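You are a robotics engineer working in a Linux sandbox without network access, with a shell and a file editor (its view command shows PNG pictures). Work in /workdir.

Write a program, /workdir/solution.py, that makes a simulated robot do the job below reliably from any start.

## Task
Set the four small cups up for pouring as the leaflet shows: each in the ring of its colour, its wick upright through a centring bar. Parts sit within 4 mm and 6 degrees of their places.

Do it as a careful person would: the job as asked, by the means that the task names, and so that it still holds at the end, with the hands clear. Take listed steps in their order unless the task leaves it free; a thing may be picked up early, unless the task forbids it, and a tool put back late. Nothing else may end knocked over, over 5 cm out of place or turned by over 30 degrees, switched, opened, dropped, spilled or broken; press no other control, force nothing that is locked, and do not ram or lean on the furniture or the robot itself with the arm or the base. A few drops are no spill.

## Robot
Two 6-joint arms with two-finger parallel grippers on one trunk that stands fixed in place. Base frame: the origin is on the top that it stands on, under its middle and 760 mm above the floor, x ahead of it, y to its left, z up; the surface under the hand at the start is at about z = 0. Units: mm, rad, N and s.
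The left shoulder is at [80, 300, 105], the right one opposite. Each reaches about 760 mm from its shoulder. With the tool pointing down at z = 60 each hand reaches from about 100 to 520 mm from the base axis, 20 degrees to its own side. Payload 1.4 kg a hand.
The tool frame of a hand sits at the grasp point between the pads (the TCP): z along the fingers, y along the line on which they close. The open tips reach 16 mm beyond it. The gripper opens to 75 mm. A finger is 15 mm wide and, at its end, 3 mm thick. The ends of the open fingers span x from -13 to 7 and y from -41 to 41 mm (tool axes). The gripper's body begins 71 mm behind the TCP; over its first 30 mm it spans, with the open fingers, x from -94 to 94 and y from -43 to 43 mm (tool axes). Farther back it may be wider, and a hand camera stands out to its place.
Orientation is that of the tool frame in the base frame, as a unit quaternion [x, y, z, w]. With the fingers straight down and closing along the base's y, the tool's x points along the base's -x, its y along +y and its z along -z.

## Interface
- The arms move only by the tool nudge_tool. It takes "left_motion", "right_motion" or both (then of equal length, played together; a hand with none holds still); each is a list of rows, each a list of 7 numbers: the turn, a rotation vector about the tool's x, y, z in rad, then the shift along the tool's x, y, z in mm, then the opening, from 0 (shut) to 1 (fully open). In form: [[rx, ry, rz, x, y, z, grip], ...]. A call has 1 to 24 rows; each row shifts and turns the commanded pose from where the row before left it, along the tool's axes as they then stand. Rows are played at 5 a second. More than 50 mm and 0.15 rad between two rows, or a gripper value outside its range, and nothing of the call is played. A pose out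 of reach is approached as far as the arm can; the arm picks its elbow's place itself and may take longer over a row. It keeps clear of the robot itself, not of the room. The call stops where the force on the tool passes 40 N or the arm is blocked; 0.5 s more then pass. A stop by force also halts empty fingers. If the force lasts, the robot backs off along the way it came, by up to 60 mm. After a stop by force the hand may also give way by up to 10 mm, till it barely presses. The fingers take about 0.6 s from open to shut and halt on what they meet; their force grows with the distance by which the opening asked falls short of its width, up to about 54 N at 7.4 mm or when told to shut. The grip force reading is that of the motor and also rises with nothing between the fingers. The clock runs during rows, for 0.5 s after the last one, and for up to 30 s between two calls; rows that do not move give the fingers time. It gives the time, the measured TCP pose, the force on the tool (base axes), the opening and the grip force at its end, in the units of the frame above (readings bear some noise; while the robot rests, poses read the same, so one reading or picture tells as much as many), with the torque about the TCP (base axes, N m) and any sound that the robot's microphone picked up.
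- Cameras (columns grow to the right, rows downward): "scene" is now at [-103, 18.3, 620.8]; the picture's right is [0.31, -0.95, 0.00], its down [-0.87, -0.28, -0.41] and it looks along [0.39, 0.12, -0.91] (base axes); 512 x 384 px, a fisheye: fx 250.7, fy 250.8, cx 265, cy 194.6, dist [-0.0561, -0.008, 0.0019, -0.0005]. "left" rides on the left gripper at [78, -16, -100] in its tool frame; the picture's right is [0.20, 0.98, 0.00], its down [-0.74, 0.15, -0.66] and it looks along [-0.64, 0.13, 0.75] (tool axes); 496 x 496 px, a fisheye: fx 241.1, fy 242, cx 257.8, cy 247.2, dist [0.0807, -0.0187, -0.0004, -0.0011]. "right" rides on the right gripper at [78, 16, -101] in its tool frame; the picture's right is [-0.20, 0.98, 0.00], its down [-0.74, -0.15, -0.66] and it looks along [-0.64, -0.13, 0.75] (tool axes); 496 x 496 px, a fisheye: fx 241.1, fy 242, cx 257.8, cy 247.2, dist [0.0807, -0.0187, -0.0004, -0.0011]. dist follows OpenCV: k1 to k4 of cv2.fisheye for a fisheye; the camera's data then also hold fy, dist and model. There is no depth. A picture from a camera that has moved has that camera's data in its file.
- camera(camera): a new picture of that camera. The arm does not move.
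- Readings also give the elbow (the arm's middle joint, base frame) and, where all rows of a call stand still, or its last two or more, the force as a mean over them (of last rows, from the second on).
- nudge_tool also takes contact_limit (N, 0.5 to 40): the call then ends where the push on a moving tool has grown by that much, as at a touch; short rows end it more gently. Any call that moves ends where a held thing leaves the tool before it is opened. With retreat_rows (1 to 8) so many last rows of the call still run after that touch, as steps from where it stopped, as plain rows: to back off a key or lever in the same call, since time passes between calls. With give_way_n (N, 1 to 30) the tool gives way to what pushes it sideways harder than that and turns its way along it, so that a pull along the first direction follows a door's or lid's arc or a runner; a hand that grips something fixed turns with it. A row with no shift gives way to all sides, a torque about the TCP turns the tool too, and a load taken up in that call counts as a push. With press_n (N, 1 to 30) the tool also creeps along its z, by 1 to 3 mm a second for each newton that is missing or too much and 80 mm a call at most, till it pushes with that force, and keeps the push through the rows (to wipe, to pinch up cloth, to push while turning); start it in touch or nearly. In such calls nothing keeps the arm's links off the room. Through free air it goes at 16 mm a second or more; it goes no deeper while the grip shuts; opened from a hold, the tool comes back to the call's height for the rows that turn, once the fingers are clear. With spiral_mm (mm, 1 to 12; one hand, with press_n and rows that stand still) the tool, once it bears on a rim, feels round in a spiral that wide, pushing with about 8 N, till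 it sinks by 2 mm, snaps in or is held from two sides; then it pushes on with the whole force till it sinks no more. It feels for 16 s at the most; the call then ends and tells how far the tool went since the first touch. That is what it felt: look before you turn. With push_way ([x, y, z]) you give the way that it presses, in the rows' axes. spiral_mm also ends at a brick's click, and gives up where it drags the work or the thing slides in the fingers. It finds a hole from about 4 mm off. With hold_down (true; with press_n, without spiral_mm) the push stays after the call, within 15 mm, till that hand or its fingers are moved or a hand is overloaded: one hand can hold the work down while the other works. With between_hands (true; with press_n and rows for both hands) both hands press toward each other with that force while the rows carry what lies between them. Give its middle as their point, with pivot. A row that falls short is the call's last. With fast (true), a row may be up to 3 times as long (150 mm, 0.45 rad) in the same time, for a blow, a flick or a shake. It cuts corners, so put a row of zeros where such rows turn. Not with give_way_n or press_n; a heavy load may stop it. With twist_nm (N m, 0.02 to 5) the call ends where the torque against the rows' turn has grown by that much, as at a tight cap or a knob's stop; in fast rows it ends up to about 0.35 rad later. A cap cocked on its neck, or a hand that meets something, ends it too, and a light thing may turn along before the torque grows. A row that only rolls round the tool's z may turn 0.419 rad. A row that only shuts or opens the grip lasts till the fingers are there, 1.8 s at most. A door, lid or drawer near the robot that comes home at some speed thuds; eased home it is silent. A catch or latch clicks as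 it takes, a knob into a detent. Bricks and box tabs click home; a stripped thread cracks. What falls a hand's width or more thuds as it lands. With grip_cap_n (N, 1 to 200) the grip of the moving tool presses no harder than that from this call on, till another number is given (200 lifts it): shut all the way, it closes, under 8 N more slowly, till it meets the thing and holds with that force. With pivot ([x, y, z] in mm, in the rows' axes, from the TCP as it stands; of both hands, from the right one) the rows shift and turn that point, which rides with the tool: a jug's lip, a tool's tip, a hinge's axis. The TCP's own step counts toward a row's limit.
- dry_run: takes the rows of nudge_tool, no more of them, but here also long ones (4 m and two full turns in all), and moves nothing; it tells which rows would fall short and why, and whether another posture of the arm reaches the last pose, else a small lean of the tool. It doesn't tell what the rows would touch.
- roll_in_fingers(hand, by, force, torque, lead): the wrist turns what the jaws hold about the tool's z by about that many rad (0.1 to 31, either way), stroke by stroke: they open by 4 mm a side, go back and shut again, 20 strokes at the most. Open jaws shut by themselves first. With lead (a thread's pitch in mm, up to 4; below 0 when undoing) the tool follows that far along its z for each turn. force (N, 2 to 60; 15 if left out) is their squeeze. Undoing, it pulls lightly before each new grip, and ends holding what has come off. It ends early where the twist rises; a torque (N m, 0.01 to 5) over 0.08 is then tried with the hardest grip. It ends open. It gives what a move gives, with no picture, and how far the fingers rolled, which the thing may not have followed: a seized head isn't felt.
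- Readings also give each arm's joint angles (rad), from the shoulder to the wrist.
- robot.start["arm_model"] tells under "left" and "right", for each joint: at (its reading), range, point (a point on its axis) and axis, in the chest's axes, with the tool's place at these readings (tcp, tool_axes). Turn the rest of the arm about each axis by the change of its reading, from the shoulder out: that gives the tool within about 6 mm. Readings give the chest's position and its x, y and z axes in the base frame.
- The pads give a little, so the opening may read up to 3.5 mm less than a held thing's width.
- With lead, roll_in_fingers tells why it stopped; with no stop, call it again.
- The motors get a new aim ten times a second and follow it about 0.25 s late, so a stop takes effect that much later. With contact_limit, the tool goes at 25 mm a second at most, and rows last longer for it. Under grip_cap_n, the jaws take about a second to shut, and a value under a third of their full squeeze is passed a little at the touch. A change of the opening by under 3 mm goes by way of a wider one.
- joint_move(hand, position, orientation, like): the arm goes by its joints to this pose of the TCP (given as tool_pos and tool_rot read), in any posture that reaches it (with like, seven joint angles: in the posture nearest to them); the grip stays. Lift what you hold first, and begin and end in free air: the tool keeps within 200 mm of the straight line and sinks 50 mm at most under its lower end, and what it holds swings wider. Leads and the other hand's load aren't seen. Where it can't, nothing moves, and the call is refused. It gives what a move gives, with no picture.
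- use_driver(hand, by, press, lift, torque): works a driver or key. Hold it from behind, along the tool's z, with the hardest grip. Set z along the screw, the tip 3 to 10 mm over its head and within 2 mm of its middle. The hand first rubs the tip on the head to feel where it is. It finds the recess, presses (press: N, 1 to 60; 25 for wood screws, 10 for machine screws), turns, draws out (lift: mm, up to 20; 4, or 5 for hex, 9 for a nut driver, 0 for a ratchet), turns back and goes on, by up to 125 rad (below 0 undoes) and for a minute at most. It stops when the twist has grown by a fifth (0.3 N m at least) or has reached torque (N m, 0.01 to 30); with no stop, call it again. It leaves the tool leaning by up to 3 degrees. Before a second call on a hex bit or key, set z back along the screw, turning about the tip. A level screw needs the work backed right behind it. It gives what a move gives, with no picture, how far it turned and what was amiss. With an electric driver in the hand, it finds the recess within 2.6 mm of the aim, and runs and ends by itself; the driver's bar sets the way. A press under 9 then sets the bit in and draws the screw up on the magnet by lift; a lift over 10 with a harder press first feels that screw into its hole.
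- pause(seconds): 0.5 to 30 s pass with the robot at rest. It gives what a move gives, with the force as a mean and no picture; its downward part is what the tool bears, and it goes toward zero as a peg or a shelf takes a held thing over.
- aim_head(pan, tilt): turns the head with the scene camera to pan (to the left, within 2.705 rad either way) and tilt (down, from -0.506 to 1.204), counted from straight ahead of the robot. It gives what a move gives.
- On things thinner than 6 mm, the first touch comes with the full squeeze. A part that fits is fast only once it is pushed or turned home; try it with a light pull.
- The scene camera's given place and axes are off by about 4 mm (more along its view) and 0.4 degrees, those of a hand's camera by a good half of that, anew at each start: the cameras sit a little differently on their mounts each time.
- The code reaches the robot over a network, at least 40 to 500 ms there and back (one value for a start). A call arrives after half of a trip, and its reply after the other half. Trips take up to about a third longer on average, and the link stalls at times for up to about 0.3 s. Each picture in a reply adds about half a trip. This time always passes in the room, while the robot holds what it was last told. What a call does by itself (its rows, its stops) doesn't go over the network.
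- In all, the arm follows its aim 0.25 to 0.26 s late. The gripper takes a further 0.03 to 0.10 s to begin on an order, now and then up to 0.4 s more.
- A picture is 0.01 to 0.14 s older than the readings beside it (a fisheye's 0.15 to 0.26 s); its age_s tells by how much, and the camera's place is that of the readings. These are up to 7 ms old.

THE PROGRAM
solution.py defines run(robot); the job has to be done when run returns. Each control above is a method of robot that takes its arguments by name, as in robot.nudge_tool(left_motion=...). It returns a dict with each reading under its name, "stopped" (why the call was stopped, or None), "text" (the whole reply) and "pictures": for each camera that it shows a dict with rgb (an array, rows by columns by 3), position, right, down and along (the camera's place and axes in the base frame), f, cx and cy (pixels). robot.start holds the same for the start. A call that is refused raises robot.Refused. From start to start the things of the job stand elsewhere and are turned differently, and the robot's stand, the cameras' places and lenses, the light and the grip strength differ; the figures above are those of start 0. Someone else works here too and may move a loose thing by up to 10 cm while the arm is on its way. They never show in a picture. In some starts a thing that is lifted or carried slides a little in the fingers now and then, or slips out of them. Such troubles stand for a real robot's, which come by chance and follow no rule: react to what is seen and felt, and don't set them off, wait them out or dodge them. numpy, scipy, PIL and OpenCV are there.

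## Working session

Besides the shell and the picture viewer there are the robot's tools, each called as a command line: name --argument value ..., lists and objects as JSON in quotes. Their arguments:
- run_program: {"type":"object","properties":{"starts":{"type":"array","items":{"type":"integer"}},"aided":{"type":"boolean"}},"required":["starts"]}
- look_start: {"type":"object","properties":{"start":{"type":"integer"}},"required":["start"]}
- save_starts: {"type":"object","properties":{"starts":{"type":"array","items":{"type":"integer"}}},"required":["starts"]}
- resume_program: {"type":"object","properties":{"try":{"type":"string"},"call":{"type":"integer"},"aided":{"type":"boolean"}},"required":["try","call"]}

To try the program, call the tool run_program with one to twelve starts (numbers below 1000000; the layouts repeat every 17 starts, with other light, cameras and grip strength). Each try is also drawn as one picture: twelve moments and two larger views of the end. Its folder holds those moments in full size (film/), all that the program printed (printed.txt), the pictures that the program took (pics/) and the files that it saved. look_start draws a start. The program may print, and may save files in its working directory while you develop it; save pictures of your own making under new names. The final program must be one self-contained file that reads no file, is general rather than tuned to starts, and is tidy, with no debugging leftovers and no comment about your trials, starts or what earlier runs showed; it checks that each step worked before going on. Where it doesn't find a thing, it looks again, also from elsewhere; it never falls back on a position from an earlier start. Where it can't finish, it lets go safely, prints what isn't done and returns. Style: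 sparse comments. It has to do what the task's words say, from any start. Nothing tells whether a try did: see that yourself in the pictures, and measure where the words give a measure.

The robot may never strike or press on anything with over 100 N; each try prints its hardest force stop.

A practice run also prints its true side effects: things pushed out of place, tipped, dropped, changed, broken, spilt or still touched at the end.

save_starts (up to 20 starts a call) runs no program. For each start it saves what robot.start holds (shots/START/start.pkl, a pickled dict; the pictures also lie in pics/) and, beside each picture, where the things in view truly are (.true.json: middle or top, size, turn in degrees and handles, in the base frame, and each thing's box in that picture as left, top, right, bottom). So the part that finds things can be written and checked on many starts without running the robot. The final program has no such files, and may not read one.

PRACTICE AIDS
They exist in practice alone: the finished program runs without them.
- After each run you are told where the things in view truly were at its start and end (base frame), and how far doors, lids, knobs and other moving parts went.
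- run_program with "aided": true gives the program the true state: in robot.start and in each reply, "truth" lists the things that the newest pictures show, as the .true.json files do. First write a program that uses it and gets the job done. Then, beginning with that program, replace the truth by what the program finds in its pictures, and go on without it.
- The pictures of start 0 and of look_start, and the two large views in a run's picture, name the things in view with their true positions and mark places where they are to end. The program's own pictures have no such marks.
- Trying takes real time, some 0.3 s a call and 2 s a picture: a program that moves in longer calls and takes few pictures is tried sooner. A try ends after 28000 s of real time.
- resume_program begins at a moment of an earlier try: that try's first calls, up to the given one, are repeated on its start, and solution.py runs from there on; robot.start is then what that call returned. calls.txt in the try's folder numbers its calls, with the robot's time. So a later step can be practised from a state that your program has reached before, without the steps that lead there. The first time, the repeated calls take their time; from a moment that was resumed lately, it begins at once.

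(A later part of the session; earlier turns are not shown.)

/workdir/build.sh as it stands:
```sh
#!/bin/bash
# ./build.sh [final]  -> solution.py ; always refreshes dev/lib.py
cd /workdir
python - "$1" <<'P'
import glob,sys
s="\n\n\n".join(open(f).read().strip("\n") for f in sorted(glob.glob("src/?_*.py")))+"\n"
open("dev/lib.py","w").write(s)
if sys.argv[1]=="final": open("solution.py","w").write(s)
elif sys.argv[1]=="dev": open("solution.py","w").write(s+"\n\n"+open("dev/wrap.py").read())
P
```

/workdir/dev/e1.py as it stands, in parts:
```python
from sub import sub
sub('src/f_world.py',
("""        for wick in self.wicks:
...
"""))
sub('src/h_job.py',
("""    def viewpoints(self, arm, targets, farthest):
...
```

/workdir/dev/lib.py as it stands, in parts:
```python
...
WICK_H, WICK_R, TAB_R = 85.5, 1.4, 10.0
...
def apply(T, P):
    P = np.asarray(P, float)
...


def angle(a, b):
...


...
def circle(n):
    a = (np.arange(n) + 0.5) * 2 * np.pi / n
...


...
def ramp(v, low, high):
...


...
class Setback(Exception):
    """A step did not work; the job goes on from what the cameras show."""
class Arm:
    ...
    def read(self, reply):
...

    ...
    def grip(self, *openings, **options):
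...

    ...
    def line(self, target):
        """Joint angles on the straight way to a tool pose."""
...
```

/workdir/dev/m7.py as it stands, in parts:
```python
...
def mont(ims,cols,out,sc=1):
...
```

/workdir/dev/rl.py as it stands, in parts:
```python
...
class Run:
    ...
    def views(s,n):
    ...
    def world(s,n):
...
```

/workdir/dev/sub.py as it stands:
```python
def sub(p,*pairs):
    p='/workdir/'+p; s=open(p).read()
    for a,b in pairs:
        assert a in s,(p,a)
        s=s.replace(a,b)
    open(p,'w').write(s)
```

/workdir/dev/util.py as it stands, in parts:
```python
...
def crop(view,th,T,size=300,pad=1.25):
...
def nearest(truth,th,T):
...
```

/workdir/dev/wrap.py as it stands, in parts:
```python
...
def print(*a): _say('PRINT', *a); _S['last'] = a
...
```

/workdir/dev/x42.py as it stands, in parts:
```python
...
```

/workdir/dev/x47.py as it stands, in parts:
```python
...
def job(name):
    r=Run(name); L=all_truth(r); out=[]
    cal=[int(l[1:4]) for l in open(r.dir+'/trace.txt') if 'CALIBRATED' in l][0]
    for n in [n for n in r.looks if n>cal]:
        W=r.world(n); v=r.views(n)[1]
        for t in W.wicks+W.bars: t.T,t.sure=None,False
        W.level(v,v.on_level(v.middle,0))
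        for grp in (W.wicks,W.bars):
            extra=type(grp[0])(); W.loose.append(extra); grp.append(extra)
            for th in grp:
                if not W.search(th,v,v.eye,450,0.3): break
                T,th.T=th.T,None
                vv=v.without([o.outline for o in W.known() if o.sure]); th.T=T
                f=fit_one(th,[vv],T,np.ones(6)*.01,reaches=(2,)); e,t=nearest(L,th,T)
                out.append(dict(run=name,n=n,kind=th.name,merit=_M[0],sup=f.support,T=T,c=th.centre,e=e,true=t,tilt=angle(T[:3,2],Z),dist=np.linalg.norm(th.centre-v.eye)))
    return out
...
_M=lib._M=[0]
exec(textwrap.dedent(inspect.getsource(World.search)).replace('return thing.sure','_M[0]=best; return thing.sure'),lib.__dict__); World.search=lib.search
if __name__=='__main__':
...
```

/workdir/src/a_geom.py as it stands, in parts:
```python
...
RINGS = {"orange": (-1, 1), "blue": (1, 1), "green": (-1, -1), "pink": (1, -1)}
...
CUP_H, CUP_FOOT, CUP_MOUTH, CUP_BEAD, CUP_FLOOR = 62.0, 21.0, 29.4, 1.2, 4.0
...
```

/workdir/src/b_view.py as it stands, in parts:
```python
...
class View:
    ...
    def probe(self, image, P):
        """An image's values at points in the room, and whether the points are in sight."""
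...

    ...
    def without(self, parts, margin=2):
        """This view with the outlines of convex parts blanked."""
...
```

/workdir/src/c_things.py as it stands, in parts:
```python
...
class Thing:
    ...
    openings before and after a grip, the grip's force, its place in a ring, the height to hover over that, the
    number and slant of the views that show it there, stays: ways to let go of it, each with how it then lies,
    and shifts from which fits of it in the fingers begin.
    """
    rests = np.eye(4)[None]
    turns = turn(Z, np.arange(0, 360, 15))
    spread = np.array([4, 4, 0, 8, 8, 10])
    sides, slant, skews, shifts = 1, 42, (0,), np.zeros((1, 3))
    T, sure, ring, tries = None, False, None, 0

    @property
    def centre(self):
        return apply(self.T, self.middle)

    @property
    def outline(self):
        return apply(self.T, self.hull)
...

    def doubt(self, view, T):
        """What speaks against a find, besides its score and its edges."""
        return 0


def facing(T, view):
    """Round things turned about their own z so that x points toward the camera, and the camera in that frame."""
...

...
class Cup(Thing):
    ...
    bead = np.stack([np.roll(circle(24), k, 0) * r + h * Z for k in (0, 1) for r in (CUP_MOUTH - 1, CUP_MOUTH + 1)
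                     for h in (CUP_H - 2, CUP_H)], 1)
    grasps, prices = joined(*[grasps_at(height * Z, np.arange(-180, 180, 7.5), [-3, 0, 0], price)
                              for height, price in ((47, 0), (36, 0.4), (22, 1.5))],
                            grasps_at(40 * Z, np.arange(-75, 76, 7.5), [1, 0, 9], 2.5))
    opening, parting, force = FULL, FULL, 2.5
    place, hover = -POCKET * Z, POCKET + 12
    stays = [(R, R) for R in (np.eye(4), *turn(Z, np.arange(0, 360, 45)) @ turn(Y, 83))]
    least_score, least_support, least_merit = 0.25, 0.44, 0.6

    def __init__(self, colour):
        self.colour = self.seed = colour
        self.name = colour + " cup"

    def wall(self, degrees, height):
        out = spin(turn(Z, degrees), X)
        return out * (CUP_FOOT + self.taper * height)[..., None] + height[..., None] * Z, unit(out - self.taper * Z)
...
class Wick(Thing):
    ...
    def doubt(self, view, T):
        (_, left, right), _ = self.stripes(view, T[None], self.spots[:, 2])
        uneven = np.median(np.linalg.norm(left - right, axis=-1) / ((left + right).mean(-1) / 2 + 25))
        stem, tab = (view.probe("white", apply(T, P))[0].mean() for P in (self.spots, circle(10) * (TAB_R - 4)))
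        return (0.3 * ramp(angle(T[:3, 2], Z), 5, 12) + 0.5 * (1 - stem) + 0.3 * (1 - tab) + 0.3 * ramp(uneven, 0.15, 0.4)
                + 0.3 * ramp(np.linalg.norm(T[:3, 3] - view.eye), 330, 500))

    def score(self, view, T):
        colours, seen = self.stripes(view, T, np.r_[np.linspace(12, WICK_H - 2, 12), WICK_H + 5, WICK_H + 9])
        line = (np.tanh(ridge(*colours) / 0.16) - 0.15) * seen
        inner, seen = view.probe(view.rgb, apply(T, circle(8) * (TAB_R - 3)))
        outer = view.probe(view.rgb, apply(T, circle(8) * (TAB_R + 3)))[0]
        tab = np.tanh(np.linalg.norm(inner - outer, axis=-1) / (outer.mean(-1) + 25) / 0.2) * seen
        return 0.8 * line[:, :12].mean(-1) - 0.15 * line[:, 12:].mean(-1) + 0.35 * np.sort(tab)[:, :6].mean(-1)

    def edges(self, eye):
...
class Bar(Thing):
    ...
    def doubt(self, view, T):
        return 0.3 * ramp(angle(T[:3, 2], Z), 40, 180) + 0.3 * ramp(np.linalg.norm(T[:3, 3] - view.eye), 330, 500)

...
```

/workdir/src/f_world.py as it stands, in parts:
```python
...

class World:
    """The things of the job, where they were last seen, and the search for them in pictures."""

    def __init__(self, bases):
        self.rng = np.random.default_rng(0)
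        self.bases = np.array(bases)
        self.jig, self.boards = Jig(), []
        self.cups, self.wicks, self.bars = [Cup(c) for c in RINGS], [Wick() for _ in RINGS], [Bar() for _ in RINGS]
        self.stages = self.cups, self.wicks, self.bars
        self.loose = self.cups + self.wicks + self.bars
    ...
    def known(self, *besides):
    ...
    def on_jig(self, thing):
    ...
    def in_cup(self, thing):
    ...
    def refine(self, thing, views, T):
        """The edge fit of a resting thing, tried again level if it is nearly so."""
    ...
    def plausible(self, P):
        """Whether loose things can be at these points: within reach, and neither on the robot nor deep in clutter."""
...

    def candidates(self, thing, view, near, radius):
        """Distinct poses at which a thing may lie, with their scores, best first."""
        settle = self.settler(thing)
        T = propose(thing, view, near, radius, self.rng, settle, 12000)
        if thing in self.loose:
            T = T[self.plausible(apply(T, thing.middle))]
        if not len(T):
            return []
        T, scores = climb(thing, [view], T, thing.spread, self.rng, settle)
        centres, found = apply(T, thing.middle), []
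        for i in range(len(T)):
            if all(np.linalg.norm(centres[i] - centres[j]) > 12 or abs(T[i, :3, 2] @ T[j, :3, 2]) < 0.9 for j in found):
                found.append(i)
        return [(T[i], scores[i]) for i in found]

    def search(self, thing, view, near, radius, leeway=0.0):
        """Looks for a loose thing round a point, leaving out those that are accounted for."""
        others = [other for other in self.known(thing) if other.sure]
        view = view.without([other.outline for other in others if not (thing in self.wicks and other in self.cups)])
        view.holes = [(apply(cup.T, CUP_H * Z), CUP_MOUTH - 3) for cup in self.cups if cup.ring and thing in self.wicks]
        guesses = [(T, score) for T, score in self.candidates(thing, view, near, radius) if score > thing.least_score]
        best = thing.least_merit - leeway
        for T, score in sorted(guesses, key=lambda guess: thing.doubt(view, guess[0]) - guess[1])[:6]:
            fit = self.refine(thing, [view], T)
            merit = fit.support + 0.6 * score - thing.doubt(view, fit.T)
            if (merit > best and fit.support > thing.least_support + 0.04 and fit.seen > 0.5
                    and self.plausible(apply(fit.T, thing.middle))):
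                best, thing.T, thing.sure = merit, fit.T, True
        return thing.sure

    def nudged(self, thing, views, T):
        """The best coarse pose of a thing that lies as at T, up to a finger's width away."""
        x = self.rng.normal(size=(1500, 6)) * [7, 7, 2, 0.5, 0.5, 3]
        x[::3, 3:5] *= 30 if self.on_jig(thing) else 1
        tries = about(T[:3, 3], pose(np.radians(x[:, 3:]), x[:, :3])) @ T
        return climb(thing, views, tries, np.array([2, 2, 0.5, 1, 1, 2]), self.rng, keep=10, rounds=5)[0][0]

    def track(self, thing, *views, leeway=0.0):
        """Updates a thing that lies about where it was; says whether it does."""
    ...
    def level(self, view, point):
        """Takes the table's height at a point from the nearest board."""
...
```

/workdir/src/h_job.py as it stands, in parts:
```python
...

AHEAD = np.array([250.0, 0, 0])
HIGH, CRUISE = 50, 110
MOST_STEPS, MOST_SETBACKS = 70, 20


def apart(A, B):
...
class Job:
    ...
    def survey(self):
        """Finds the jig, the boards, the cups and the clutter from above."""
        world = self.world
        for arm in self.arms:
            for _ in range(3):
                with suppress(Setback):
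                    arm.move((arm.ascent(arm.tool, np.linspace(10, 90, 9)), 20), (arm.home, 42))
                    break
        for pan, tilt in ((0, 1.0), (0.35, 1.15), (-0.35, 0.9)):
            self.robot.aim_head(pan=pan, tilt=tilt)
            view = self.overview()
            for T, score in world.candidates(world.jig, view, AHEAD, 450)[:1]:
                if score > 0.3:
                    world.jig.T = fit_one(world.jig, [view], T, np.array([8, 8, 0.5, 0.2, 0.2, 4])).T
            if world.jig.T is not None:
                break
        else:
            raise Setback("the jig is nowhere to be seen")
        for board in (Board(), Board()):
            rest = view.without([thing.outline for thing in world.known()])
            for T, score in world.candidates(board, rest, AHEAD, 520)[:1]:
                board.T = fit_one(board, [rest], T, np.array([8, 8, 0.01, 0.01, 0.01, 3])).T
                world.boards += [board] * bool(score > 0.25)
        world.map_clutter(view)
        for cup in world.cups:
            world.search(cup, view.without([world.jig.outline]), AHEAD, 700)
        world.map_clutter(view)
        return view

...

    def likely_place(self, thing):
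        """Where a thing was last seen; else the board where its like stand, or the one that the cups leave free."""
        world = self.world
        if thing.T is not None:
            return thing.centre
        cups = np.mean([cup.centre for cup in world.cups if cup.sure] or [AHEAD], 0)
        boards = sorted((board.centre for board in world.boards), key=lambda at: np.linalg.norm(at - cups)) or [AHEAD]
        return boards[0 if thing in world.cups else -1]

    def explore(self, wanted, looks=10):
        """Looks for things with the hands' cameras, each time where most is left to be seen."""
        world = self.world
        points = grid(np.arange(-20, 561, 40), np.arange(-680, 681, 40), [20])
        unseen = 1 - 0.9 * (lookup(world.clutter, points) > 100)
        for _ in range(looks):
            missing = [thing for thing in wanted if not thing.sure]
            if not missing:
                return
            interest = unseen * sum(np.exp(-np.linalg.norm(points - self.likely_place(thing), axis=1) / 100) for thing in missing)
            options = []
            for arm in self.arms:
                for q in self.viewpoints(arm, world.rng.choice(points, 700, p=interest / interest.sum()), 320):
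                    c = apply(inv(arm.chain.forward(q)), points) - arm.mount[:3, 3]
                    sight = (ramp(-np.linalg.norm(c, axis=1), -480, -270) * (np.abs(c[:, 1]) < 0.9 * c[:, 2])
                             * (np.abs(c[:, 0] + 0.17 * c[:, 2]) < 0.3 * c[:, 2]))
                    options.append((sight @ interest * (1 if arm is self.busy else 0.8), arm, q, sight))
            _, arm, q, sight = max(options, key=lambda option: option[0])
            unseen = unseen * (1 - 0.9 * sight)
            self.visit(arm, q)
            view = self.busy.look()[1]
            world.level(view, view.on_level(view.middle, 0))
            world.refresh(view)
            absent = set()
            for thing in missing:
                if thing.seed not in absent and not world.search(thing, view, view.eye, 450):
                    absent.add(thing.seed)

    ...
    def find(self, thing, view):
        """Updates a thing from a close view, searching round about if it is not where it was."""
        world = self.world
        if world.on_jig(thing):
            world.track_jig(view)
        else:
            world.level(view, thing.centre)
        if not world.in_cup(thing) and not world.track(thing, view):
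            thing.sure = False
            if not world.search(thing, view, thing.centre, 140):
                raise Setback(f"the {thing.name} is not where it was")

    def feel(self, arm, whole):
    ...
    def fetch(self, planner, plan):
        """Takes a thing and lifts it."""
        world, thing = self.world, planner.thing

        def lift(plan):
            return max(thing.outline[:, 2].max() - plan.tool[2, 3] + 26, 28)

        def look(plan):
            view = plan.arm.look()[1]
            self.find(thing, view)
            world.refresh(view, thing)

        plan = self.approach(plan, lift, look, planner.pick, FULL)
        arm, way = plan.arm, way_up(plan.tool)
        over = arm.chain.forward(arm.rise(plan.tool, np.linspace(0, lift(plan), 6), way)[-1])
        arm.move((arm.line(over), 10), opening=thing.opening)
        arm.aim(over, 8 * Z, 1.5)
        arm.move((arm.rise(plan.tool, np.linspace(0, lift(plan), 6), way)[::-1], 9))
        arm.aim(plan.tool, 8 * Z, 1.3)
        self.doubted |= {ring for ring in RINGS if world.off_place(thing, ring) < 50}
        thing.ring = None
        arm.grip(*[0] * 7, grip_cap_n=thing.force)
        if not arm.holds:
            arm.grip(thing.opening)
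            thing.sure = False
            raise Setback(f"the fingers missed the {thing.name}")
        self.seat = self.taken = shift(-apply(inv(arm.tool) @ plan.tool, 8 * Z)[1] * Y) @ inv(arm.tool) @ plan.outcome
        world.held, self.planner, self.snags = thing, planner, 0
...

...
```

View /workdir/dev/m.png

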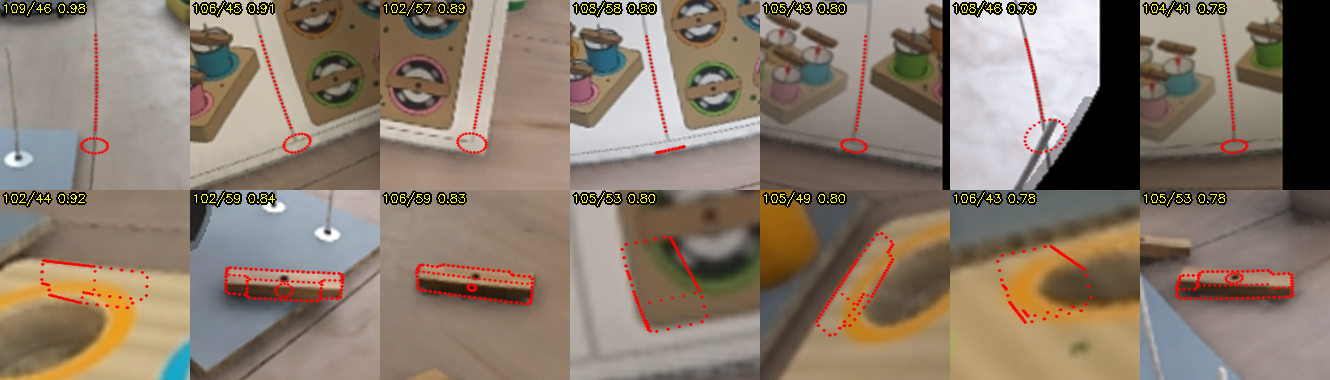

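```bash
cd /workdir/dev; python - <<'E'
from sub import sub
sub('src/c_things.py',
('''        stem, tab = (view.probe("white", apply(T, P))[0].mean() for P in (self.spots, circle(10) * (TAB_R - 4)))
        return (0.3 * ramp(angle(T[:3, 2], Z), 5, 12) + 0.5 * (1 - stem) + 0.3 * (1 - tab) + 0.3 * ramp(uneven, 0.15, 0.4)
                + 0.3 * ramp(np.linalg.norm(T[:3, 3] - view.eye), 330, 500))
''','''        stem, tab = (view.probe("white", apply(T, P))[0].mean() for P in (self.spots, circle(10) * (TAB_R - 4)))
        return 0.5 * (1 - stem) + 0.3 * (1 - tab * ramp(self.tab(view, T[None])[0], 0.35, 0.75) + ramp(uneven, 0.15, 0.4)
                                         + ramp(angle(T[:3, 2], Z), 5, 12) + ramp(np.linalg.norm(T[:3, 3] - view.eye), 330, 500))
'''),
('''    def doubt(self, view, T):
        (_, left''','''    def tab(self, view, T):
        """How well the tab stands out all round."""
        inner, seen = view.probe(view.rgb, apply(T, circle(8) * (TAB_R - 3)))
        outer = view.probe(view.rgb, apply(T, circle(8) * (TAB_R + 3)))[0]
        return np.sort(np.tanh(np.linalg.norm(inner - outer, axis=-1) / (outer.mean(-1) + 25) / 0.2) * seen)[:, :6].mean(-1)

    def doubt(self, view, T):
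        (_, left'''),
('''        inner, seen = view.probe(view.rgb, apply(T, circle(8) * (TAB_R - 3)))
        outer = view.probe(view.rgb, apply(T, circle(8) * (TAB_R + 3)))[0]
        tab = np.tanh(np.linalg.norm(inner - outer, axis=-1) / (outer.mean(-1) + 25) / 0.2) * seen
        return 0.8 * line[:, :12].mean(-1) - 0.15 * line[:, 12:].mean(-1) + 0.35 * np.sort(tab)[:, :6].mean(-1)
''','''        return 0.8 * line[:, :12].mean(-1) - 0.15 * line[:, 12:].mean(-1) + 0.35 * self.tab(view, facing(T, view)[0])
'''),
('0.3 * ramp(angle(T[:3, 2], Z), 40, 180)','0.3 * ramp(angle(T[:3, 2], Z), 70, 180)'))
sub('src/f_world.py',
('others = [other for other in self.known(thing) if other.sure]\n','others = [other for other in self.known(thing) if other.sure or other is self.jig and not thing.tries]\n'))
sub('src/h_job.py',('world.search(cup, view.without([world.jig.outline]), AHEAD, 700)','world.search(cup, view, AHEAD, 700)'))
E
cd ..; ./build.sh; cd dev; cat > x50.py <<'E'
"""search bench in the fetch looks"""
from x47 import *
import re
def job(name):
    r=Run(name); out=[]; cur=None; todo=[]
    for l in open(r.dir+'/trace.txt'):
        m=re.search(r'FETCH (wick|bar)(\d)',l)
        if m: cur=[m.group(1),int(m.group(2)),[]]; todo.append(cur)
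        elif 'FETCH' in l or 'DELIVER' in l or 'RECOVER' in l: cur=None
        elif cur and ('track %s%d'%tuple(cur[:2])) in l and int(l[1:4]) in r.looks: cur[2].append(int(l[1:4]))
    for kind,i,ns in todo:
        for n in ns[:1]:
            W=r.world(n); v=r.views(n)[1]; th=(W.wicks if kind=='wick' else W.bars)[i]; th.tries=1
            if W.in_cup(th): continue
            W.level(v,th.centre); onj=W.on_jig(th); th.sure=False; T0=th.T; ok=W.search(th,v,th.centre,140,.45); e,t=nearest(r.looks[n]['truth'],th,th.T)
            out.append((name[4:],n,kind,ok,_M[0],e,angle(th.T[:3,2],Z),t and t['tilt'],np.linalg.norm(th.centre-v.eye),onj,np.linalg.norm(th.centre-apply(T0,th.middle))))
    return out
if __name__=='__main__':
    R=sum(Pool(2).map(job,[os.path.basename(d) for d in sorted(glob.glob('/workdir/runs/'+sys.argv[1]))],1),[])
    for k in ('wick','bar'):
        S=sorted([x for x in R if x[2]==k],key=lambda x:x[4]); print(k,len(S),np.percentile([100*x[4] for x in S],[5,10,25,50]))
        for j,x in enumerate(S):
            if j<9 or x[5]>20 or abs(x[6]-x[7])>15 or x[10]>20 or x[7]>45: print('  %s %d %s %s m%.2f e%.0f t%.0f/%s d%.0f onjig %s moved %.0f'%x)
E
time timeout 570 python x50.py '017*'
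```

```text
multiprocessing.pool.RemoteTraceback: 
"""
Traceback (most recent call last):
  File "/workdir/dev/x50.py", line 16, in job
    out.append((name[4:],n,kind,ok,_M[0],e,angle(th.T[:3,2],Z),t and t['tilt'],np.linalg.norm(th.centre-v.eye),onj,np.linalg.norm(th.centre-apply(T0,th.middle))))
                                   ^^
NameError: name '_M' is not defined
"""

The above exception was the direct cause of the following exception:

Traceback (most recent call last):
  File "/workdir/dev/x50.py", line 19, in <module>
    R=sum(Pool(2).map(job,[os.path.basename(d) for d in sorted(glob.glob('/workdir/runs/'+sys.argv[1]))],1),[])
          ~~~~~~~~~~~^^^^^^^^^^^^^^^^^^^^^^^^^^^^^^^^^^^^^^^^^^^^^^^^^^^^^^^^^^^^^^^^^^^^^^^^^^^^^^^^^^^^^^
NameError: name '_M' is not defined

real	0m21.812s
user	0m38.195s
sys	0m1.677s
```

```bash
cd /workdir/dev; sed -i 's/^import re$/import re; from x47 import _M/' x50.py; time timeout 570 python x50.py '017*'
```

```text
wick 48 [105.82 108.97 112.91 123.22]
  start15 229 wick True m0.97 e15 t1/0 d222 onjig False moved 5
  start4 207 wick True m0.99 e12 t2/0 d222 onjig False moved 3
  start0 243 wick True m1.04 e15 t1/0 d201 onjig False moved 6
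  start14 265 wick True m1.08 e17 t1/0 d227 onjig False moved 2
  start9 280 wick True m1.08 e10 t1/0 d226 onjig False moved 1
  start14 291 wick True m1.09 e21 t1/0 d234 onjig False moved 2
  start2 162 wick True m1.10 e2 t1/0 d209 onjig False moved 4
  start15 181 wick True m1.10 e12 t1/0 d225 onjig False moved 9
  start9 186 wick True m1.11 e10 t1/0 d229 onjig False moved 5
  start11 246 wick True m1.25 e22 t1/0 d220 onjig False moved 2
bar 77 [ 45.    45.   125.08 135.23]
  start0 451 bar False m0.45 e10 t1/3 d184 onjig True moved 0
  start10 424 bar False m0.45 e11 t0/6 d180 onjig False moved 0
  start10 522 bar False m0.45 e7 t1/3 d203 onjig True moved 0
  start15 350 bar False m0.45 e12 t14/11 d189 onjig True moved 0
  start2 404 bar False m0.45 e4 t1/3 d200 onjig True moved 0
  start4 448 bar False m0.45 e103 t1/3 d191 onjig True moved 0
  start6 532 bar False m0.45 e7 t1/3 d190 onjig True moved 0
  start6 618 bar False m0.45 e10 t2/3 d180 onjig True moved 0
  start9 525 bar False m0.45 e14 t1/3 d191 onjig True moved 0
  start15 387 bar True m0.83 e18 t172/18 d173 onjig False moved 15
  start10 300 bar True m0.86 e5 t96/90 d213 onjig False moved 9
  start4 345 bar True m0.87 e14 t95/90 d195 onjig False moved 4
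  start14 403 bar True m1.04 e23 t0/0 d282 onjig False moved 137
  start14 350 bar True m1.17 e24 t0/0 d286 onjig False moved 141
  start10 396 bar True m1.24 e10 t90/90 d204 onjig False moved 4
  start4 371 bar True m1.25 e11 t85/90 d194 onjig False moved 4
  start10 332 bar True m1.28 e11 t81/90 d212 onjig False moved 15
  start10 260 bar True m1.31 e14 t16/0 d200 onjig False moved 11
  start11 603 bar True m1.39 e20 t0/0 d176 onjig False moved 2
real	2m20.651s
user	4m20.866s
sys	0m10.384s
```

```bash
cd /workdir/dev; python - <<'E'
from sub import sub
sub('src/c_things.py',
('T, sure, ring, tries = None, False, None, 0','T, sure, vague, ring, tries = None, False, False, None, 0'),
('0.25, 0.44, 0.6','0.25, 0.44, 0.5'))
s=open('/workdir/src/f_world.py').read()
a=s.index('    def search('); b=s.index('    def nudged(')
s=s[:a]+'''    def search(self, thing, view, near, radius, leeway=0.0):
        """Looks for a loose thing round a point, leaving out those that are accounted for."""
        bearers = [other for stage in self.stages[:self.loose.index(thing) // len(RINGS)] for other in stage if other.ring]
        view = view.without([other.outline for other in self.known(thing, *bearers)
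                             if other.sure or other is self.jig and not thing.tries])
        view.holes = [(apply(cup.T, CUP_H * Z), CUP_MOUTH - 3) for cup in self.cups if cup.ring and thing in self.wicks]
        guesses = self.candidates(thing, view, near, radius)
        if thing.T is not None:
            guesses.append((thing.T, thing.score(view, thing.T[None])[0]))
        guesses = [(T, score) for T, score in guesses if score > thing.least_score]
        best, thing.sure = -leeway, False
        for T, score in sorted(guesses, key=lambda guess: thing.doubt(view, guess[0]) - guess[1])[:6]:
            fit = self.refine(thing, [view], T)
            merit = fit.support + 0.6 * score - thing.doubt(view, fit.T) - thing.least_merit
            if (merit > best and fit.support > thing.least_support + 0.04 and fit.seen > 0.5
                    and self.plausible(apply(fit.T, thing.middle))):
                best, thing.T, thing.sure, thing.vague = merit, fit.T, True, merit < 0.1
        return thing.sure

'''+s[b:]
open('/workdir/src/f_world.py','w').write(s)
sub('src/h_job.py',
('''        if not world.in_cup(thing) and not world.track(thing, view):
            thing.sure = False
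            if not world.search(thing, view, thing.centre, 140):
                raise Setback(f"the {thing.name} is not where it was")
''','''        if world.in_cup(thing) or not thing.vague and world.track(thing, view):
            return
        if not world.search(thing, view, thing.centre, 140, 0.15):
            raise Setback(f"the {thing.name} is not where it was")
'''),
('''        thing.ring = None
        arm.grip(''','''        thing.ring, thing.vague = None, False
        arm.grip('''),
('''    def likely_place(self, thing):
        """Where a thing was last seen; else the board where its like stand, or the one that the cups leave free."""
        world = self.world
        if thing.T is not None:
            return thing.centre
        cups = np.mean([cup.centre for cup in world.cups if cup.sure] or [AHEAD], 0)
        boards = sorted((board.centre for board in world.boards), key=lambda at: np.linalg.norm(at - cups)) or [AHEAD]
        return boards[0 if thing in world.cups else -1]
''','''    def chances(self, thing, points):
        """How likely a thing is at points: near where it was last seen, or on the board for its kind."""
        world = self.world
        cups = np.mean([cup.centre for cup in world.cups if cup.sure and not cup.ring] or [AHEAD], 0)
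        self.trays = self.trays or sorted(world.boards, key=lambda board: np.linalg.norm(board.centre - cups))
        board = self.trays[0 if thing in world.cups else -1].centre if self.trays else AHEAD
        last = board if thing.T is None else thing.centre
        return sum(share * np.exp(-np.linalg.norm(points - at, axis=1) / 100) for share, at in ((1, last), (0.2, board)))
'''),
('''        for _ in range(looks):
''','''        for count in range(looks):
'''),
('''sum(np.exp(-np.linalg.norm(points - self.likely_place(thing), axis=1) / 100) for thing in missing)''','''sum(self.chances(thing, points) for thing in missing)'''),
('world.search(thing, view, view.eye, 450):','world.search(thing, view, view.eye, 450, 0.2 * ramp(count, 2, 6)):'))
E
sed -n 1,60p ../src/a_geom.py
```

```text
"""Sets four casting cups up for pouring: cups into their rings, then wicks, then centring bars."""
from collections import namedtuple
from contextlib import suppress
from copy import copy
from itertools import product

import cv2
import numpy as np
from scipy.ndimage import gaussian_filter1d
from scipy.optimize import least_squares
from scipy.spatial.transform import Rotation

HANDS = ("left", "right")
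SIDE = {"left": 1, "right": -1}
JOINTS = [0, 1, 3, 4, 5, 6]
X, Y, Z = np.eye(3)

# Sizes in mm. The jig's frame lies on its top, with x from the orange ring to the blue one.
RINGS = {"orange": (-1, 1), "blue": (1, 1), "green": (-1, -1), "pink": (1, -1)}
RING_STEP, RING_R, JIG_HALF, JIG_TOP, POCKET, POCKET_R = 47.0, 35.8, 95.0, 28.0, 18.0, 24.6
RIM_R, RIM_Z = 25.0, 1.1
BOARD_HALF, BOARD_TOP = np.array([100.0, 130.0]), 9.0
CUP_H, CUP_FOOT, CUP_MOUTH, CUP_BEAD, CUP_FLOOR = 62.0, 21.0, 29.4, 1.2, 4.0
WICK_H, WICK_R, TAB_R = 85.5, 1.4, 10.0
BAR_L, BAR_W, BAR_H, BOSS_L, BOSS_H, HOLE_R, FUNNEL_R = 37.8, 7.8, 10.7, 23.9, 3.1, 2.5, 5.5


# ---------------------------------------------------------------- geometry

def unit(v):
    v = np.asarray(v, float)
    return v / (np.linalg.norm(v, axis=-1, keepdims=True) + 1e-12)


def dot(a, b):
    return (a * b).sum(-1)


def pose(rot=(0, 0, 0), pos=(0, 0, 0)):
    """Transforms from rotation vectors and positions; both broadcast."""
    rot, pos = np.broadcast_arrays(np.asarray(rot, float), np.asarray(pos, float))
    T = np.zeros(rot.shape[:-1] + (4, 4))
    T[..., :3, :3] = Rotation.from_rotvec(rot.reshape(-1, 3).copy()).as_matrix().reshape(rot.shape + (3,))
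    T[..., :3, 3] = pos
    T[..., 3, 3] = 1
    return T


def shift(pos):
    T = np.zeros(np.shape(pos)[:-1] + (4, 4)) + np.eye(4)
    T[..., :3, 3] = pos
    return T


def turn(axis, degrees):
    return pose(np.radians(degrees)[..., None] * np.asarray(axis, float))


def about(point, T):
    return shift(point) @ T @ shift(-np.asarray(point))
```

```bash
cd /workdir/dev; python - <<'E'
from sub import sub
s=open('/workdir/src/h_job.py').read()
a=s.index('    def chances('); b=s.index('    def explore(')
open('/workdir/src/h_job.py','w').write(s[:a]+s[b:])
sub('src/h_job.py',
('sum(self.chances(thing, points) for','sum(world.chances(thing, points) for'),
('''        for count in range(looks):
''','''        leeway = 0.0
        for _ in range(looks):
'''),
('450, 0.2 * ramp(count, 2, 6)):\n                    absent.add(thing.seed)\n','''450, leeway):
                    absent.add(thing.seed)
            if not any(thing.sure for thing in missing):
                leeway = min(leeway + 0.05, 0.2)
'''),
('''            world.search(cup, view, AHEAD, 700)
''','''            world.search(cup, view, AHEAD, 700)
        world.boards.sort(key=lambda board: sum(np.linalg.norm(board.centre - cup.centre) for cup in world.cups if cup.sure))
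'''),
('AHEAD = np.array([250.0, 0, 0])\n',''))
sub('src/f_world.py',
('''class World:
''','''AHEAD = np.array([250.0, 0, 0])


class World:
'''),
('''    def candidates(''','''    def chances(self, thing, P):
        """How likely a thing is at points: near where it was last seen, or on the board for its kind."""
        board = self.boards[0 if thing in self.cups else -1].centre if self.boards else AHEAD
        last = board if thing.T is None else thing.centre
        return sum(share * np.exp(-np.linalg.norm(P - at, axis=-1) / 100) for share, at in ((1, last), (0.2, board)))

    def candidates('''))
E
cd ..; ./build.sh dev; cd dev; sed -i 's/W.loose.append(extra); grp.append(extra)/pass/; s/_M\[0\]=best;/_M[0]=best+thing.least_merit;/' x47.py; time timeout 570 python x50.py '017*' | tail -22; cat mock.py | head -60
```

```text
  start9 280 wick True m1.09 e10 t1/0 d226 onjig False moved 1
  start14 291 wick True m1.09 e21 t1/0 d234 onjig False moved 2
  start2 162 wick True m1.10 e2 t1/0 d209 onjig False moved 4
  start15 181 wick True m1.10 e12 t1/0 d225 onjig False moved 9
  start9 186 wick True m1.11 e10 t1/0 d229 onjig False moved 5
  start11 246 wick True m1.25 e22 t1/0 d220 onjig False moved 2
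bar 77 [ 45.   100.62 125.08 135.23]
  start10 424 bar False m0.45 e11 t0/6 d180 onjig False moved 0
  start10 522 bar False m0.45 e7 t1/3 d203 onjig True moved 0
  start2 404 bar False m0.45 e4 t1/3 d200 onjig True moved 0
  start4 448 bar False m0.45 e103 t1/3 d191 onjig True moved 0
  start6 618 bar False m0.45 e10 t2/3 d180 onjig True moved 0
  start10 300 bar True m0.86 e5 t96/90 d213 onjig False moved 9
  start4 345 bar True m0.87 e14 t95/90 d195 onjig False moved 4
  start15 387 bar True m0.95 e16 t20/18 d182 onjig False moved 4
  start14 403 bar True m1.04 e23 t0/0 d282 onjig False moved 137
  start14 350 bar True m1.17 e24 t0/0 d286 onjig False moved 141
  start10 396 bar True m1.24 e10 t90/90 d204 onjig False moved 4
  start4 371 bar True m1.25 e11 t85/90 d194 onjig False moved 4
  start10 332 bar True m1.28 e11 t81/90 d212 onjig False moved 15
  start10 260 bar True m1.31 e14 t16/0 d200 onjig False moved 11
  start11 603 bar True m1.39 e20 t0/0 d176 onjig False moved 2
from util import *
from p1 import truth_of
import os
lib.LEAD*=1e-4; lib.GIVE*=0
class Robot:
    class Refused(Exception): pass
    def __init__(s,n):
        s.start=pickle.load(open(f'../shots/{n}/start.pkl','rb')); s.state=dict(s.start); s.K={h:Chain(s.start,h) for h in HANDS}
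        s.T={h:s.K[h].forward(np.array(s.start[h+'_joint angles'])[JOINTS]) for h in HANDS}; s.t=0; s.calls=0; s.pics=0; s.w=5
    def nudge_tool(s,left_motion=None,right_motion=None,**k):
        h='left' if left_motion else 'right'; rows=left_motion or right_motion; s.calls+=1; s.t+=len(rows)*.2+.8
        assert len(rows)<=24
        for r in rows:
            assert np.linalg.norm(r[:3])<=.15 and np.linalg.norm(r[3:6])<=50 and 0<=r[6]<=1
            s.T[h]=s.T[h]@pose(r[:3],r[3:6]); q=s.K[h].inverse(s.T[h])
            if s.K[h].margin(q)<-.01: print('   LIMIT',h,q)
        s.state[h+'_joint angles']=np.insert(q,2,0); s.state[h+'_width']=max(r[6]*75,s.w); s.state['stopped']=None; s.state['text']=''
        return dict(s.state)
    def aim_head(s,**k): pass
    def camera(s,camera): s.pics+=1; return s.start
def truth_all(n):
    L=truth_of(n); f=f'../runs/007_start{n}/log.pkl'; scene=None
    if os.path.exists(f):
        D=pickle.load(open(f,'rb')); seen={(t['name'],tuple(t['centre'])) for t in L}
        for e in D['log']:
            for t in e.get('truth') or []:
                if not any(t['name']==u['name'] and np.linalg.norm(np.subtract(t['centre'],u['centre']))<8 for u in L): L.append(t)
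        e=[e for e in D['log'] if e['tag']=='scene'][1]
        scene=View(e['p'],camT(e['p'])).without([P for h in HANDS for P in Arm(type('R',(),dict(start=D['start'])),h).outline(e['qs'][h])])
    return L,scene
def survey(s):
    W=s.world; L,scene=truth_all(N)
    for arm in s.arms: arm.move((arm.rise(arm.tool,np.linspace(10,90,9)),20),(arm.home,42))
    W.jig.T=true_jig(L)
    B=[t for t in L if 'board' in t['name']]
    wk=[t for t in L if 'waxed' in t['name']]
    y=wk[0]['centre'][1]
    B=[shift([*t['centre'][:2],9])@turn(Z,t['yaw']+90) for t in B]
    for c in (y+58,y+565):
        if not any(abs(T[1,3]-c)<100 for T in B): B.append(shift([310,c,9]))
    for T in B: b=Board(); b.T=T; W.boards.append(b)
    if scene is not None:
        World.map0(W,scene)
        for cup in W.cups: W.search0(cup,scene.without([W.jig.outline]),AHEAD,700)
    cups=[t for t in L if NAMES.get(t['name']) is Cup]; rest=[]
    for t in cups:
        m=[c for c in W.cups if c.sure and np.linalg.norm(c.centre-t['centre'])<25]
        if m: m[0].T=shift(t['centre']-m[0].centre)@m[0].T
        else: rest.append(t)
    for c,t in zip([c for c in W.cups if not c.sure],rest): c.T=shift(t['centre'])@turn(Y,t['tilt'])@shift(-c.middle); c.sure=True
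    for k,w in enumerate(W.wicks): w.T=shift([*wk[k]['centre'][:2],9] if k<len(wk) else [220+60*k,y,9]); w.sure=True
    for b,t in zip(W.bars,[t for t in L if 'bar' in t['name'] and 'board' not in t['name']]):
        c=[shift(t['centre'])@turn(Z,t['yaw'])@turn(a,t['tilt'])@shift(-5.5*Z) for a in ((X,) if t['tilt']>80 else (Y,-Y))]
        c=[(abs((W.settler(b)(T)-T)[2,3]),T) for T in c]; b.T=min(c,key=lambda x:x[0])[1]; b.sure=True
    for t in W.loose:
        if t.T is None: print('missing',t.name); t.T=shift([300,y+100,9]); t.sure=True
    if scene is not None: World.map0(W,scene)
    return V()
def calibrate_(s):
    for a in s.arms:
real	2m43.233s
user	5m3.738s
sys	0m11.783s
```

```bash
cd /workdir/dev; python - <<'E'
from sub import sub
sub('src/f_world.py',
('''        bearers = [other for stage in self.stages[:self.loose.index(thing) // len(RINGS)] for other in stage if other.ring]
        view = view.without([other.outline for other in self.known(thing, *bearers)
                             if other.sure or other is self.jig and not thing.tries])
''','''        others = [other for other in self.known(thing) if other.sure or other is self.jig and not thing.tries]
        view = view.without([other.outline for other in others
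                             if type(other) is type(thing) or not (other.ring or other in self.wicks)])
'''))
E
cd ..; ./build.sh dev; cd dev; cat > x51.py <<'E'
from x47 import *
from x47 import _M
ims=[]
for name,n in (('10',424),('10',522),('2',404),('4',448),('6',618)):
    r=Run('017_start'+name); W=r.world(n); v=r.views(n)[1]
    tag=[l for l in open(r.dir+'/trace.txt') if l.startswith(f'[{n}') and 'track bar' in l][0]; th=W.bars[int(tag.split('track bar')[1][0])]; th.tries=1
    T0=th.T; print(name,n,th.score(v,T0[None]),W.search(th,v,th.centre,140,.45),_M,tag[:70])
    ims.append(crop(v,th,th.T,240,1.5))
mont(ims,5,'/workdir/dev/m.png',1)
E
rm -f m.png; python x51.py
```

```text
10 424 [0.07] True [np.float64(1.0485479863923304)] [424  1020]    track bar2 True sup 0.43 seen 1.00 at [ 386.5 -261.5   
10 522 [0.34] False [0.45] [522  1278]    track bar2 True sup 0.60 seen 1.00 at [280.6 161.5  77.
2 404 [0.41] False [0.45] [404  1040]    track bar0 True sup 0.48 seen 1.00 at [192.9 174.6  75.
4 448 [-0.33] False [0.45] [448  1129]    track bar2 False sup 0.18 seen 1.00 at [ 292.4 -156.2  
6 618 [0.51] False [0.45] [618  1329]    track bar2 True sup 0.61 seen 1.00 at [ 265.5 -117.6   
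```

View /workdir/dev/m.png

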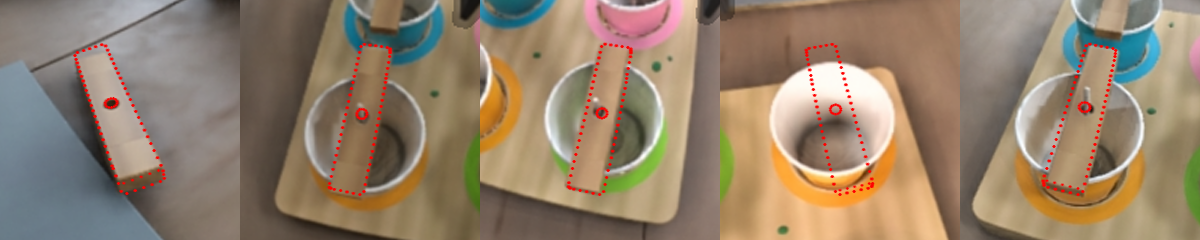

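```bash
cd /workdir/dev; python - <<'E'
from sub import sub
sub('src/f_world.py',('if score > thing.least_score]','if score > thing.least_score * (1 - 2 * leeway)]'))
E
cd ..; ./build.sh dev; cd dev; sed -n 60,120p mock.py; cat ../src/g_plan.py; sed -n 140,240p ../src/d_arm.py
```

```text
    for a in s.arms:
        q=s.viewpoints(a,np.tile(s.world.jig.centre,(2500,1)),400); print(' viewpoints',a.hand,len(q),np.ptp(q,axis=0))
        for k in range(3): s.travel(a,a.chain.forward(q[k]))
World.search0=World.search; World.map0=World.map_clutter; World.map_clutter=lambda *a:0
Job.survey=survey; Job.calibrate=calibrate_; Job.feel=lambda *a:True
World.track=World.level=World.track_jig=World.refresh=lambda *a:True
def judge(s,t,ring,views):
    if len(views)>=t.sides:
        t.ring=ring
        if t.sides>1: print('      views',[(round(angle(v.eye-t.centre-31*Z,Z)),round(heading(v.eye-t.centre)),round(np.linalg.norm(v.eye-t.centre))) for v in views])
    return bool(t.ring)
World.judge=judge
class V:
    T=np.eye(4)
    def __init__(s,eye=None): s.eye=eye
    def without(s,*a): return s
    def seen_from(s,*a): return s
Arm.look=lambda s:(s.robot.camera(s.hand),V((s.tool@s.mount)[:3,3]))[1:]*2
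r0=Job.recover
def recover(s): raise SystemExit
Job.recover=recover
f0,d0,a0=Job.fetch,Job.deliver,Job.approach
def desc(a,T):
    q,m=a.solve(T); r=T[:3,3]-a.chain.base
    return f'{a.hand[0]} {T[:3,3].round()} r{np.hypot(*r[:2]):.0f} lean{angle(T[:3,2],-Z):.0f} j6 {np.degrees(q[4]):.0f} j7 {np.degrees(q[5]):.0f} m{m:.2f}'
def fetch(s,planner,plan):
    t=planner.thing; s.robot.w={Cup:47,Wick:2,Bar:15}[type(t)]
    print(f' {t.name[:6]:6}->{str(planner.ring)[:2]} tilt{angle(t.T[:3,2],Z):3.0f} c{plan.cost:4.1f}',desc(plan.arm,plan.tool),end=' => '); f0(s,planner,plan)
def approach(s,*a):
    p=a0(s,*a)
    if s.world.held: print('FINAL' if p.final else f'stay tilt{angle(p.outcome[:3,2],Z):.0f}',f'c{p.cost:.1f}',desc(p.arm,p.tool))
    return p
Job.fetch=fetch; Job.approach=approach
if __name__=='__main__':
    for N in map(int,sys.argv[1:]):
        print('==',N); r=Robot(N); t=time.time(); run(r); print(f'sim {r.t:.0f}s calls {r.calls} pics {r.pics} cpu {time.time()-t:.0f}')
# ---------------------------------------------------------------- planning

Plan = namedtuple("Plan", "cost arm tool outcome final")
STAY_PRICE = 3.0


class Planner:
    """Chooses arms and grasps that take a thing to its place, if need be by way of stays on the boards."""

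    def __init__(self, world, arms, thing, ring):
        self.world, self.arms, self.thing, self.ring = world, arms, thing, ring
        self.stays = self.floor = None

    def room(self, arm, ring=None):
        besides = self.thing, *[other for other in self.world.seated(ring) if ring and isinstance(self.thing, Bar)]
        return room_for(arm, self.world, besides)

    def rate(self, arm, poses, grasps, releasing, ring=None):
        """Tool poses and their costs by pose, turn and grasp."""
        tools = (poses[:, None] @ self.thing.turns)[:, :, None] @ grasps
        hover = self.thing.hover if ring else 30
        opening, slant = (self.thing.parting, 60) if releasing else (self.thing.opening, 21)
        return tools, self.room(arm, ring).rate(arm, tools, opening, min(hover, 45), slant)

    def finishing(self, arm, grasps):
        if self.ring is None:
            return np.full(len(grasps), np.inf)
        return self.rate(arm, self.world.place(self.thing, self.ring)[None], grasps, True, self.ring)[1].min((0, 1))

    def work_out_stays(self):
        """Poses to let go at, the resting poses they lead to, the cost from there on, and that of getting there."""
        thing, settle = self.thing, self.world.settler(self.thing)
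        room, self.floor = self.room(self.arms[0]), self.world.floor
        spots = np.vstack([apply(board.T, grid([-52, 0, 52], [-81, -27, 27, 81], [0])) for board in self.world.boards])
        spots = [spot for spot in spots if (lookup(room.far, spot + grid(*[np.linspace(-36, 36, 7)] * 2, [0])) < room.low).all()]
        if not spots:
            raise Setback("no room on the boards")
        poses = shift(spots)[:, None, None] @ np.array(thing.stays) @ shift(-thing.middle)
        releases, outcomes = np.swapaxes(settle(poses.reshape(-1, 2, 4, 4)), 0, 1)
        releases[:, 2, 3] += 5 * (angle(releases[:, :3, 2], outcomes[:, :3, 2]) > 1)
        leave, take = (np.array([self.rate(arm, T, thing.grasps, releasing)[1].min(1) for arm in self.arms])
                       for T, releasing in ((releases, True), (outcomes, False)))
        onward = np.array([self.finishing(arm, thing.grasps) for arm in self.arms])
        for _ in range(3):
            values = STAY_PRICE + (take + thing.prices + (onward[:, None] if self.ring else 0)).min((0, 2))
            onward = np.minimum(onward, (leave + values[:, None]).min(1))
        self.stays = releases, outcomes, values, onward

    def pick(self, like=None):
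        """The best grasp of the thing as it lies, with a liking for that of an earlier plan."""
        thing, plans = self.thing, []
        T = thing.squared(thing.T)
        grounding = shift(np.clip((self.world.settler(thing)(T) - T)[2, 3], -10, 10) * Z)
        for (k, arm), skew in product(enumerate(self.arms), thing.skews):
            tools, costs = self.rate(arm, (grounding @ T)[None], thing.grasps @ turn(Z, skew), False)
            tools = inv(grounding) @ tools
            costs = costs + thing.prices + abs(skew) / 10 + (self.stays[3][k] if self.stays else self.finishing(arm, thing.grasps))
            if like:
                costs += (arm is not like.arm) + np.minimum(np.linalg.norm(tools[..., :3, :3] - like.tool[:3, :3], axis=(-1, -2)) * 2, 1)
            best = np.unravel_index(np.argmin(costs), costs.shape)
            plans.append(Plan(costs[best], arm, tools[best], tools[best] @ inv(thing.grasps[best[2]]), False))
        plan = min(plans, key=lambda plan: plan.cost)
        if plan.cost > STAY_PRICE + 2 and not self.stays:
            self.work_out_stays()
            return self.pick(like)
        return plan

    def put(self, arm, seat, like=None):
        """The best tool pose to let go at, for a thing that sits in the fingers at seat."""
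        options = [(self.world.place(self.thing, self.ring)[None],) * 2 + (np.zeros(1), self.ring)] if self.ring else []
        if self.stays:
            options.append((*shift((self.world.floor - self.floor) * Z) @ np.array(self.stays[:2]), self.stays[2], None))
        plan = Plan(np.inf, arm, None, None, False)
        for releases, outcomes, values, ring in options:
            tools, costs = self.rate(arm, releases, inv(seat)[None], True, ring)
            costs = costs + values[:, None, None]
            if like:
                costs += np.minimum(np.linalg.norm((tools - like.tool)[..., :3, :] * [2, 2, 2, 0.02], axis=(-1, -2)), 1.5)
            best = np.unravel_index(np.argmin(costs), costs.shape)
            if costs[best] < plan.cost:
                plan = Plan(costs[best], arm, tools[best], outcomes[best[0]], bool(ring))
        if plan.cost > STAY_PRICE + 2 and not self.stays:
            self.work_out_stays()
            return self.put(arm, seat, like)
        return plan


def room_for(arm, world, besides=()):
    """The room as one arm finds it: the things, the mast, both arms' bases and the other arm."""
    parts = [thing.outline for thing in world.known(*besides)] + arm.other.outline(arm.other.home)
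    parts += [circle(16) * 28 + 110 * Z, circle(16) * 50 + 14 * Z]
    for base in world.bases:
        parts += [base + circle(16) * 38 + [8, 0, 140], base + box((-38, -102, 0), (38, 102, 8), 300)]
    return Room(parts, world.floor, world.clutter)
        self.play(self.rows(commands + commands[-1:]))
        felt = np.clip((self.command - self.motors) / friction[-1], -1.9, 1.9)
        self.gains += 0.55 * (felt - self.gains) * [way < 0, way > 0]

    def rows(self, commands):
        rows = []
        for a, b in zip(commands, commands[1:]):
            for parts in range(1, 9):
                T = self.chain.forward(np.linspace(a, b, parts + 1))
                D = inv(T[:-1]) @ T[1:]
                steps = np.c_[rotvec(D), D[:, :3, 3], np.full(parts, self.opening / FULL)]
                if np.linalg.norm(steps[:, :3], axis=1).max() < 0.147 and np.linalg.norm(steps[:, 3:6], axis=1).max() < 49:
                    break
            rows += steps.tolist()
        return rows

    def line(self, target):
        """Joint angles on the straight way to a tool pose."""
        T = self.tool
        t = np.linspace(0, 1, 7)[1:, None]
        way = pose(t * rotvec(target @ inv(T))) @ pose(rotvec(T))
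        way[:, :3, 3] = T[:3, 3] + t * (target - T)[:3, 3]
        q, margin = self.solve(way)
        if margin.min() < -0.04:
            raise Setback(f"out of the {self.hand} arm's reach")
        return q

    def miss(self, target, point):
        return apply(self.tool, point) - apply(target, point)

    def aim(self, target, point, tolerance):
        """Small moves until a point of the tool is where the target pose puts it, or rests just above that."""
        for count in range(6):
            if count == 2:
                target = shift(np.clip(self.miss(target, point)[2], 0, 4) * Z) @ target
            if np.linalg.norm(self.miss(target, point) * [1, 1, 0.6]) < tolerance + 0.1 * count:
                return
            self.move((self.line(target), 8))

    def rise(self, T, heights, way=Z, point=np.zeros(3), aside=0):
        """Joint angles above a tool pose, as far as the arm reaches; where it must, the tool leans out about a point."""
        leans = np.arange(0, 56, 1.5)
        side = np.cross(unit((T[:3, 3] - self.chain.base) * [1, 1, 0]), Z)
        q, margin = self.solve(shift(heights[:, None] * way + aside)[:, None] @ about(apply(T, point), turn(side, leans)) @ T)
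        path, lean = [], 0
        for options, fits in zip(q, margin > np.minimum(heights / 600 - 0.02, 0.05)[:, None]):
            if not fits[lean:lean + 8].any():
                break
            lean += np.argmax(fits[lean:])
            path.append(options[lean])
        return np.reshape(path, (-1, 6))

    def ascent(self, T, heights):
        """Like rise, but slanting away from the arm's base where the hand would else come too near the arm."""
        out = unit((T[:3, 3] - self.chain.base) * [1, 1, 0])
        paths = [self.rise(T, heights, aside=slope * np.maximum(heights - 20, 0)[:, None] * out) for slope in (0, 0.3, 0.6)]
        return max(paths, key=lambda path: min(len(path), np.sum(T[2, 3] + heights < 200)))

    def look(self):
        view = View(self.robot.camera(camera=self.hand)["pictures"][self.hand], self.tool @ self.mount)
        return view, view.without([apply(self.tool, P) for P in hand_parts(self.hand, self.width)[:4]], 3)


def whitening(fit, eye):
    """Weighs a pose's error, taken in its own frame, by the spread of its fit and the sway of the camera."""
    axes = np.kron(np.eye(2), fit.T[:3, :3])
    sway = 0.0025 * np.vstack([np.cross(np.eye(3), fit.T[:3, 3] - eye).T, np.eye(3)])
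    spread = 2 * inv(fit.information) + sway @ sway.T + np.diag([0.3] * 3 + [0] * 3)
    return np.linalg.cholesky(inv(axes.T @ spread @ axes)).T


def calibrate(arms, shots, jig):
    """Fits both arms' errors and the jig's pose to pictures of the jig.

    shots holds for each arm: readings, commands, and the jig's fit in the camera's frame with its whitening.
    """
    spread = np.r_[[0.04] * 6, 0.001, 0.015, 0.015, 0.035, 0.015, 0.005, 0.1, [0.04] * 3, 0.08, 0.08, [0.005] * 3, [0.6] * 3]

    def unpack(x):
        fitted = []
        for arm, v in zip(arms, x[3:].reshape(len(arms), -1) * spread):
            fitted.append((arm.errors + v[:18].reshape(3, 6), about(12 * Z, pose(v[18:21], v[21:])) @ arm.mount))
        return shift([6 * x[0], 6 * x[1], 0]) @ jig @ turn(Z, 2 * x[2]), fitted

    def residuals(x):
        T, fitted = unpack(x)
        parts = [x]
        for arm, (errors, mount), own in zip(arms, fitted, shots):
            reading, command, seen, whiten = map(np.array, zip(*own))
            q = reading + errors[2] * (command - reading)
            miss = inv(T) @ arm.chain.forward(q + arm.bend(q, errors)) @ mount @ seen
            parts.append((whiten @ np.c_[miss[:, :3, 3], rotvec(miss)][..., None]).ravel())
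        return np.concatenate(parts)

    result = least_squares(residuals, np.zeros(3 + len(arms) * len(spread)), loss="soft_l1", f_scale=3)
    jig, fitted = unpack(result.x)
    for arm, (errors, mount) in zip(arms, fitted):
        arm.errors, arm.mount = errors, mount
    return jig
```

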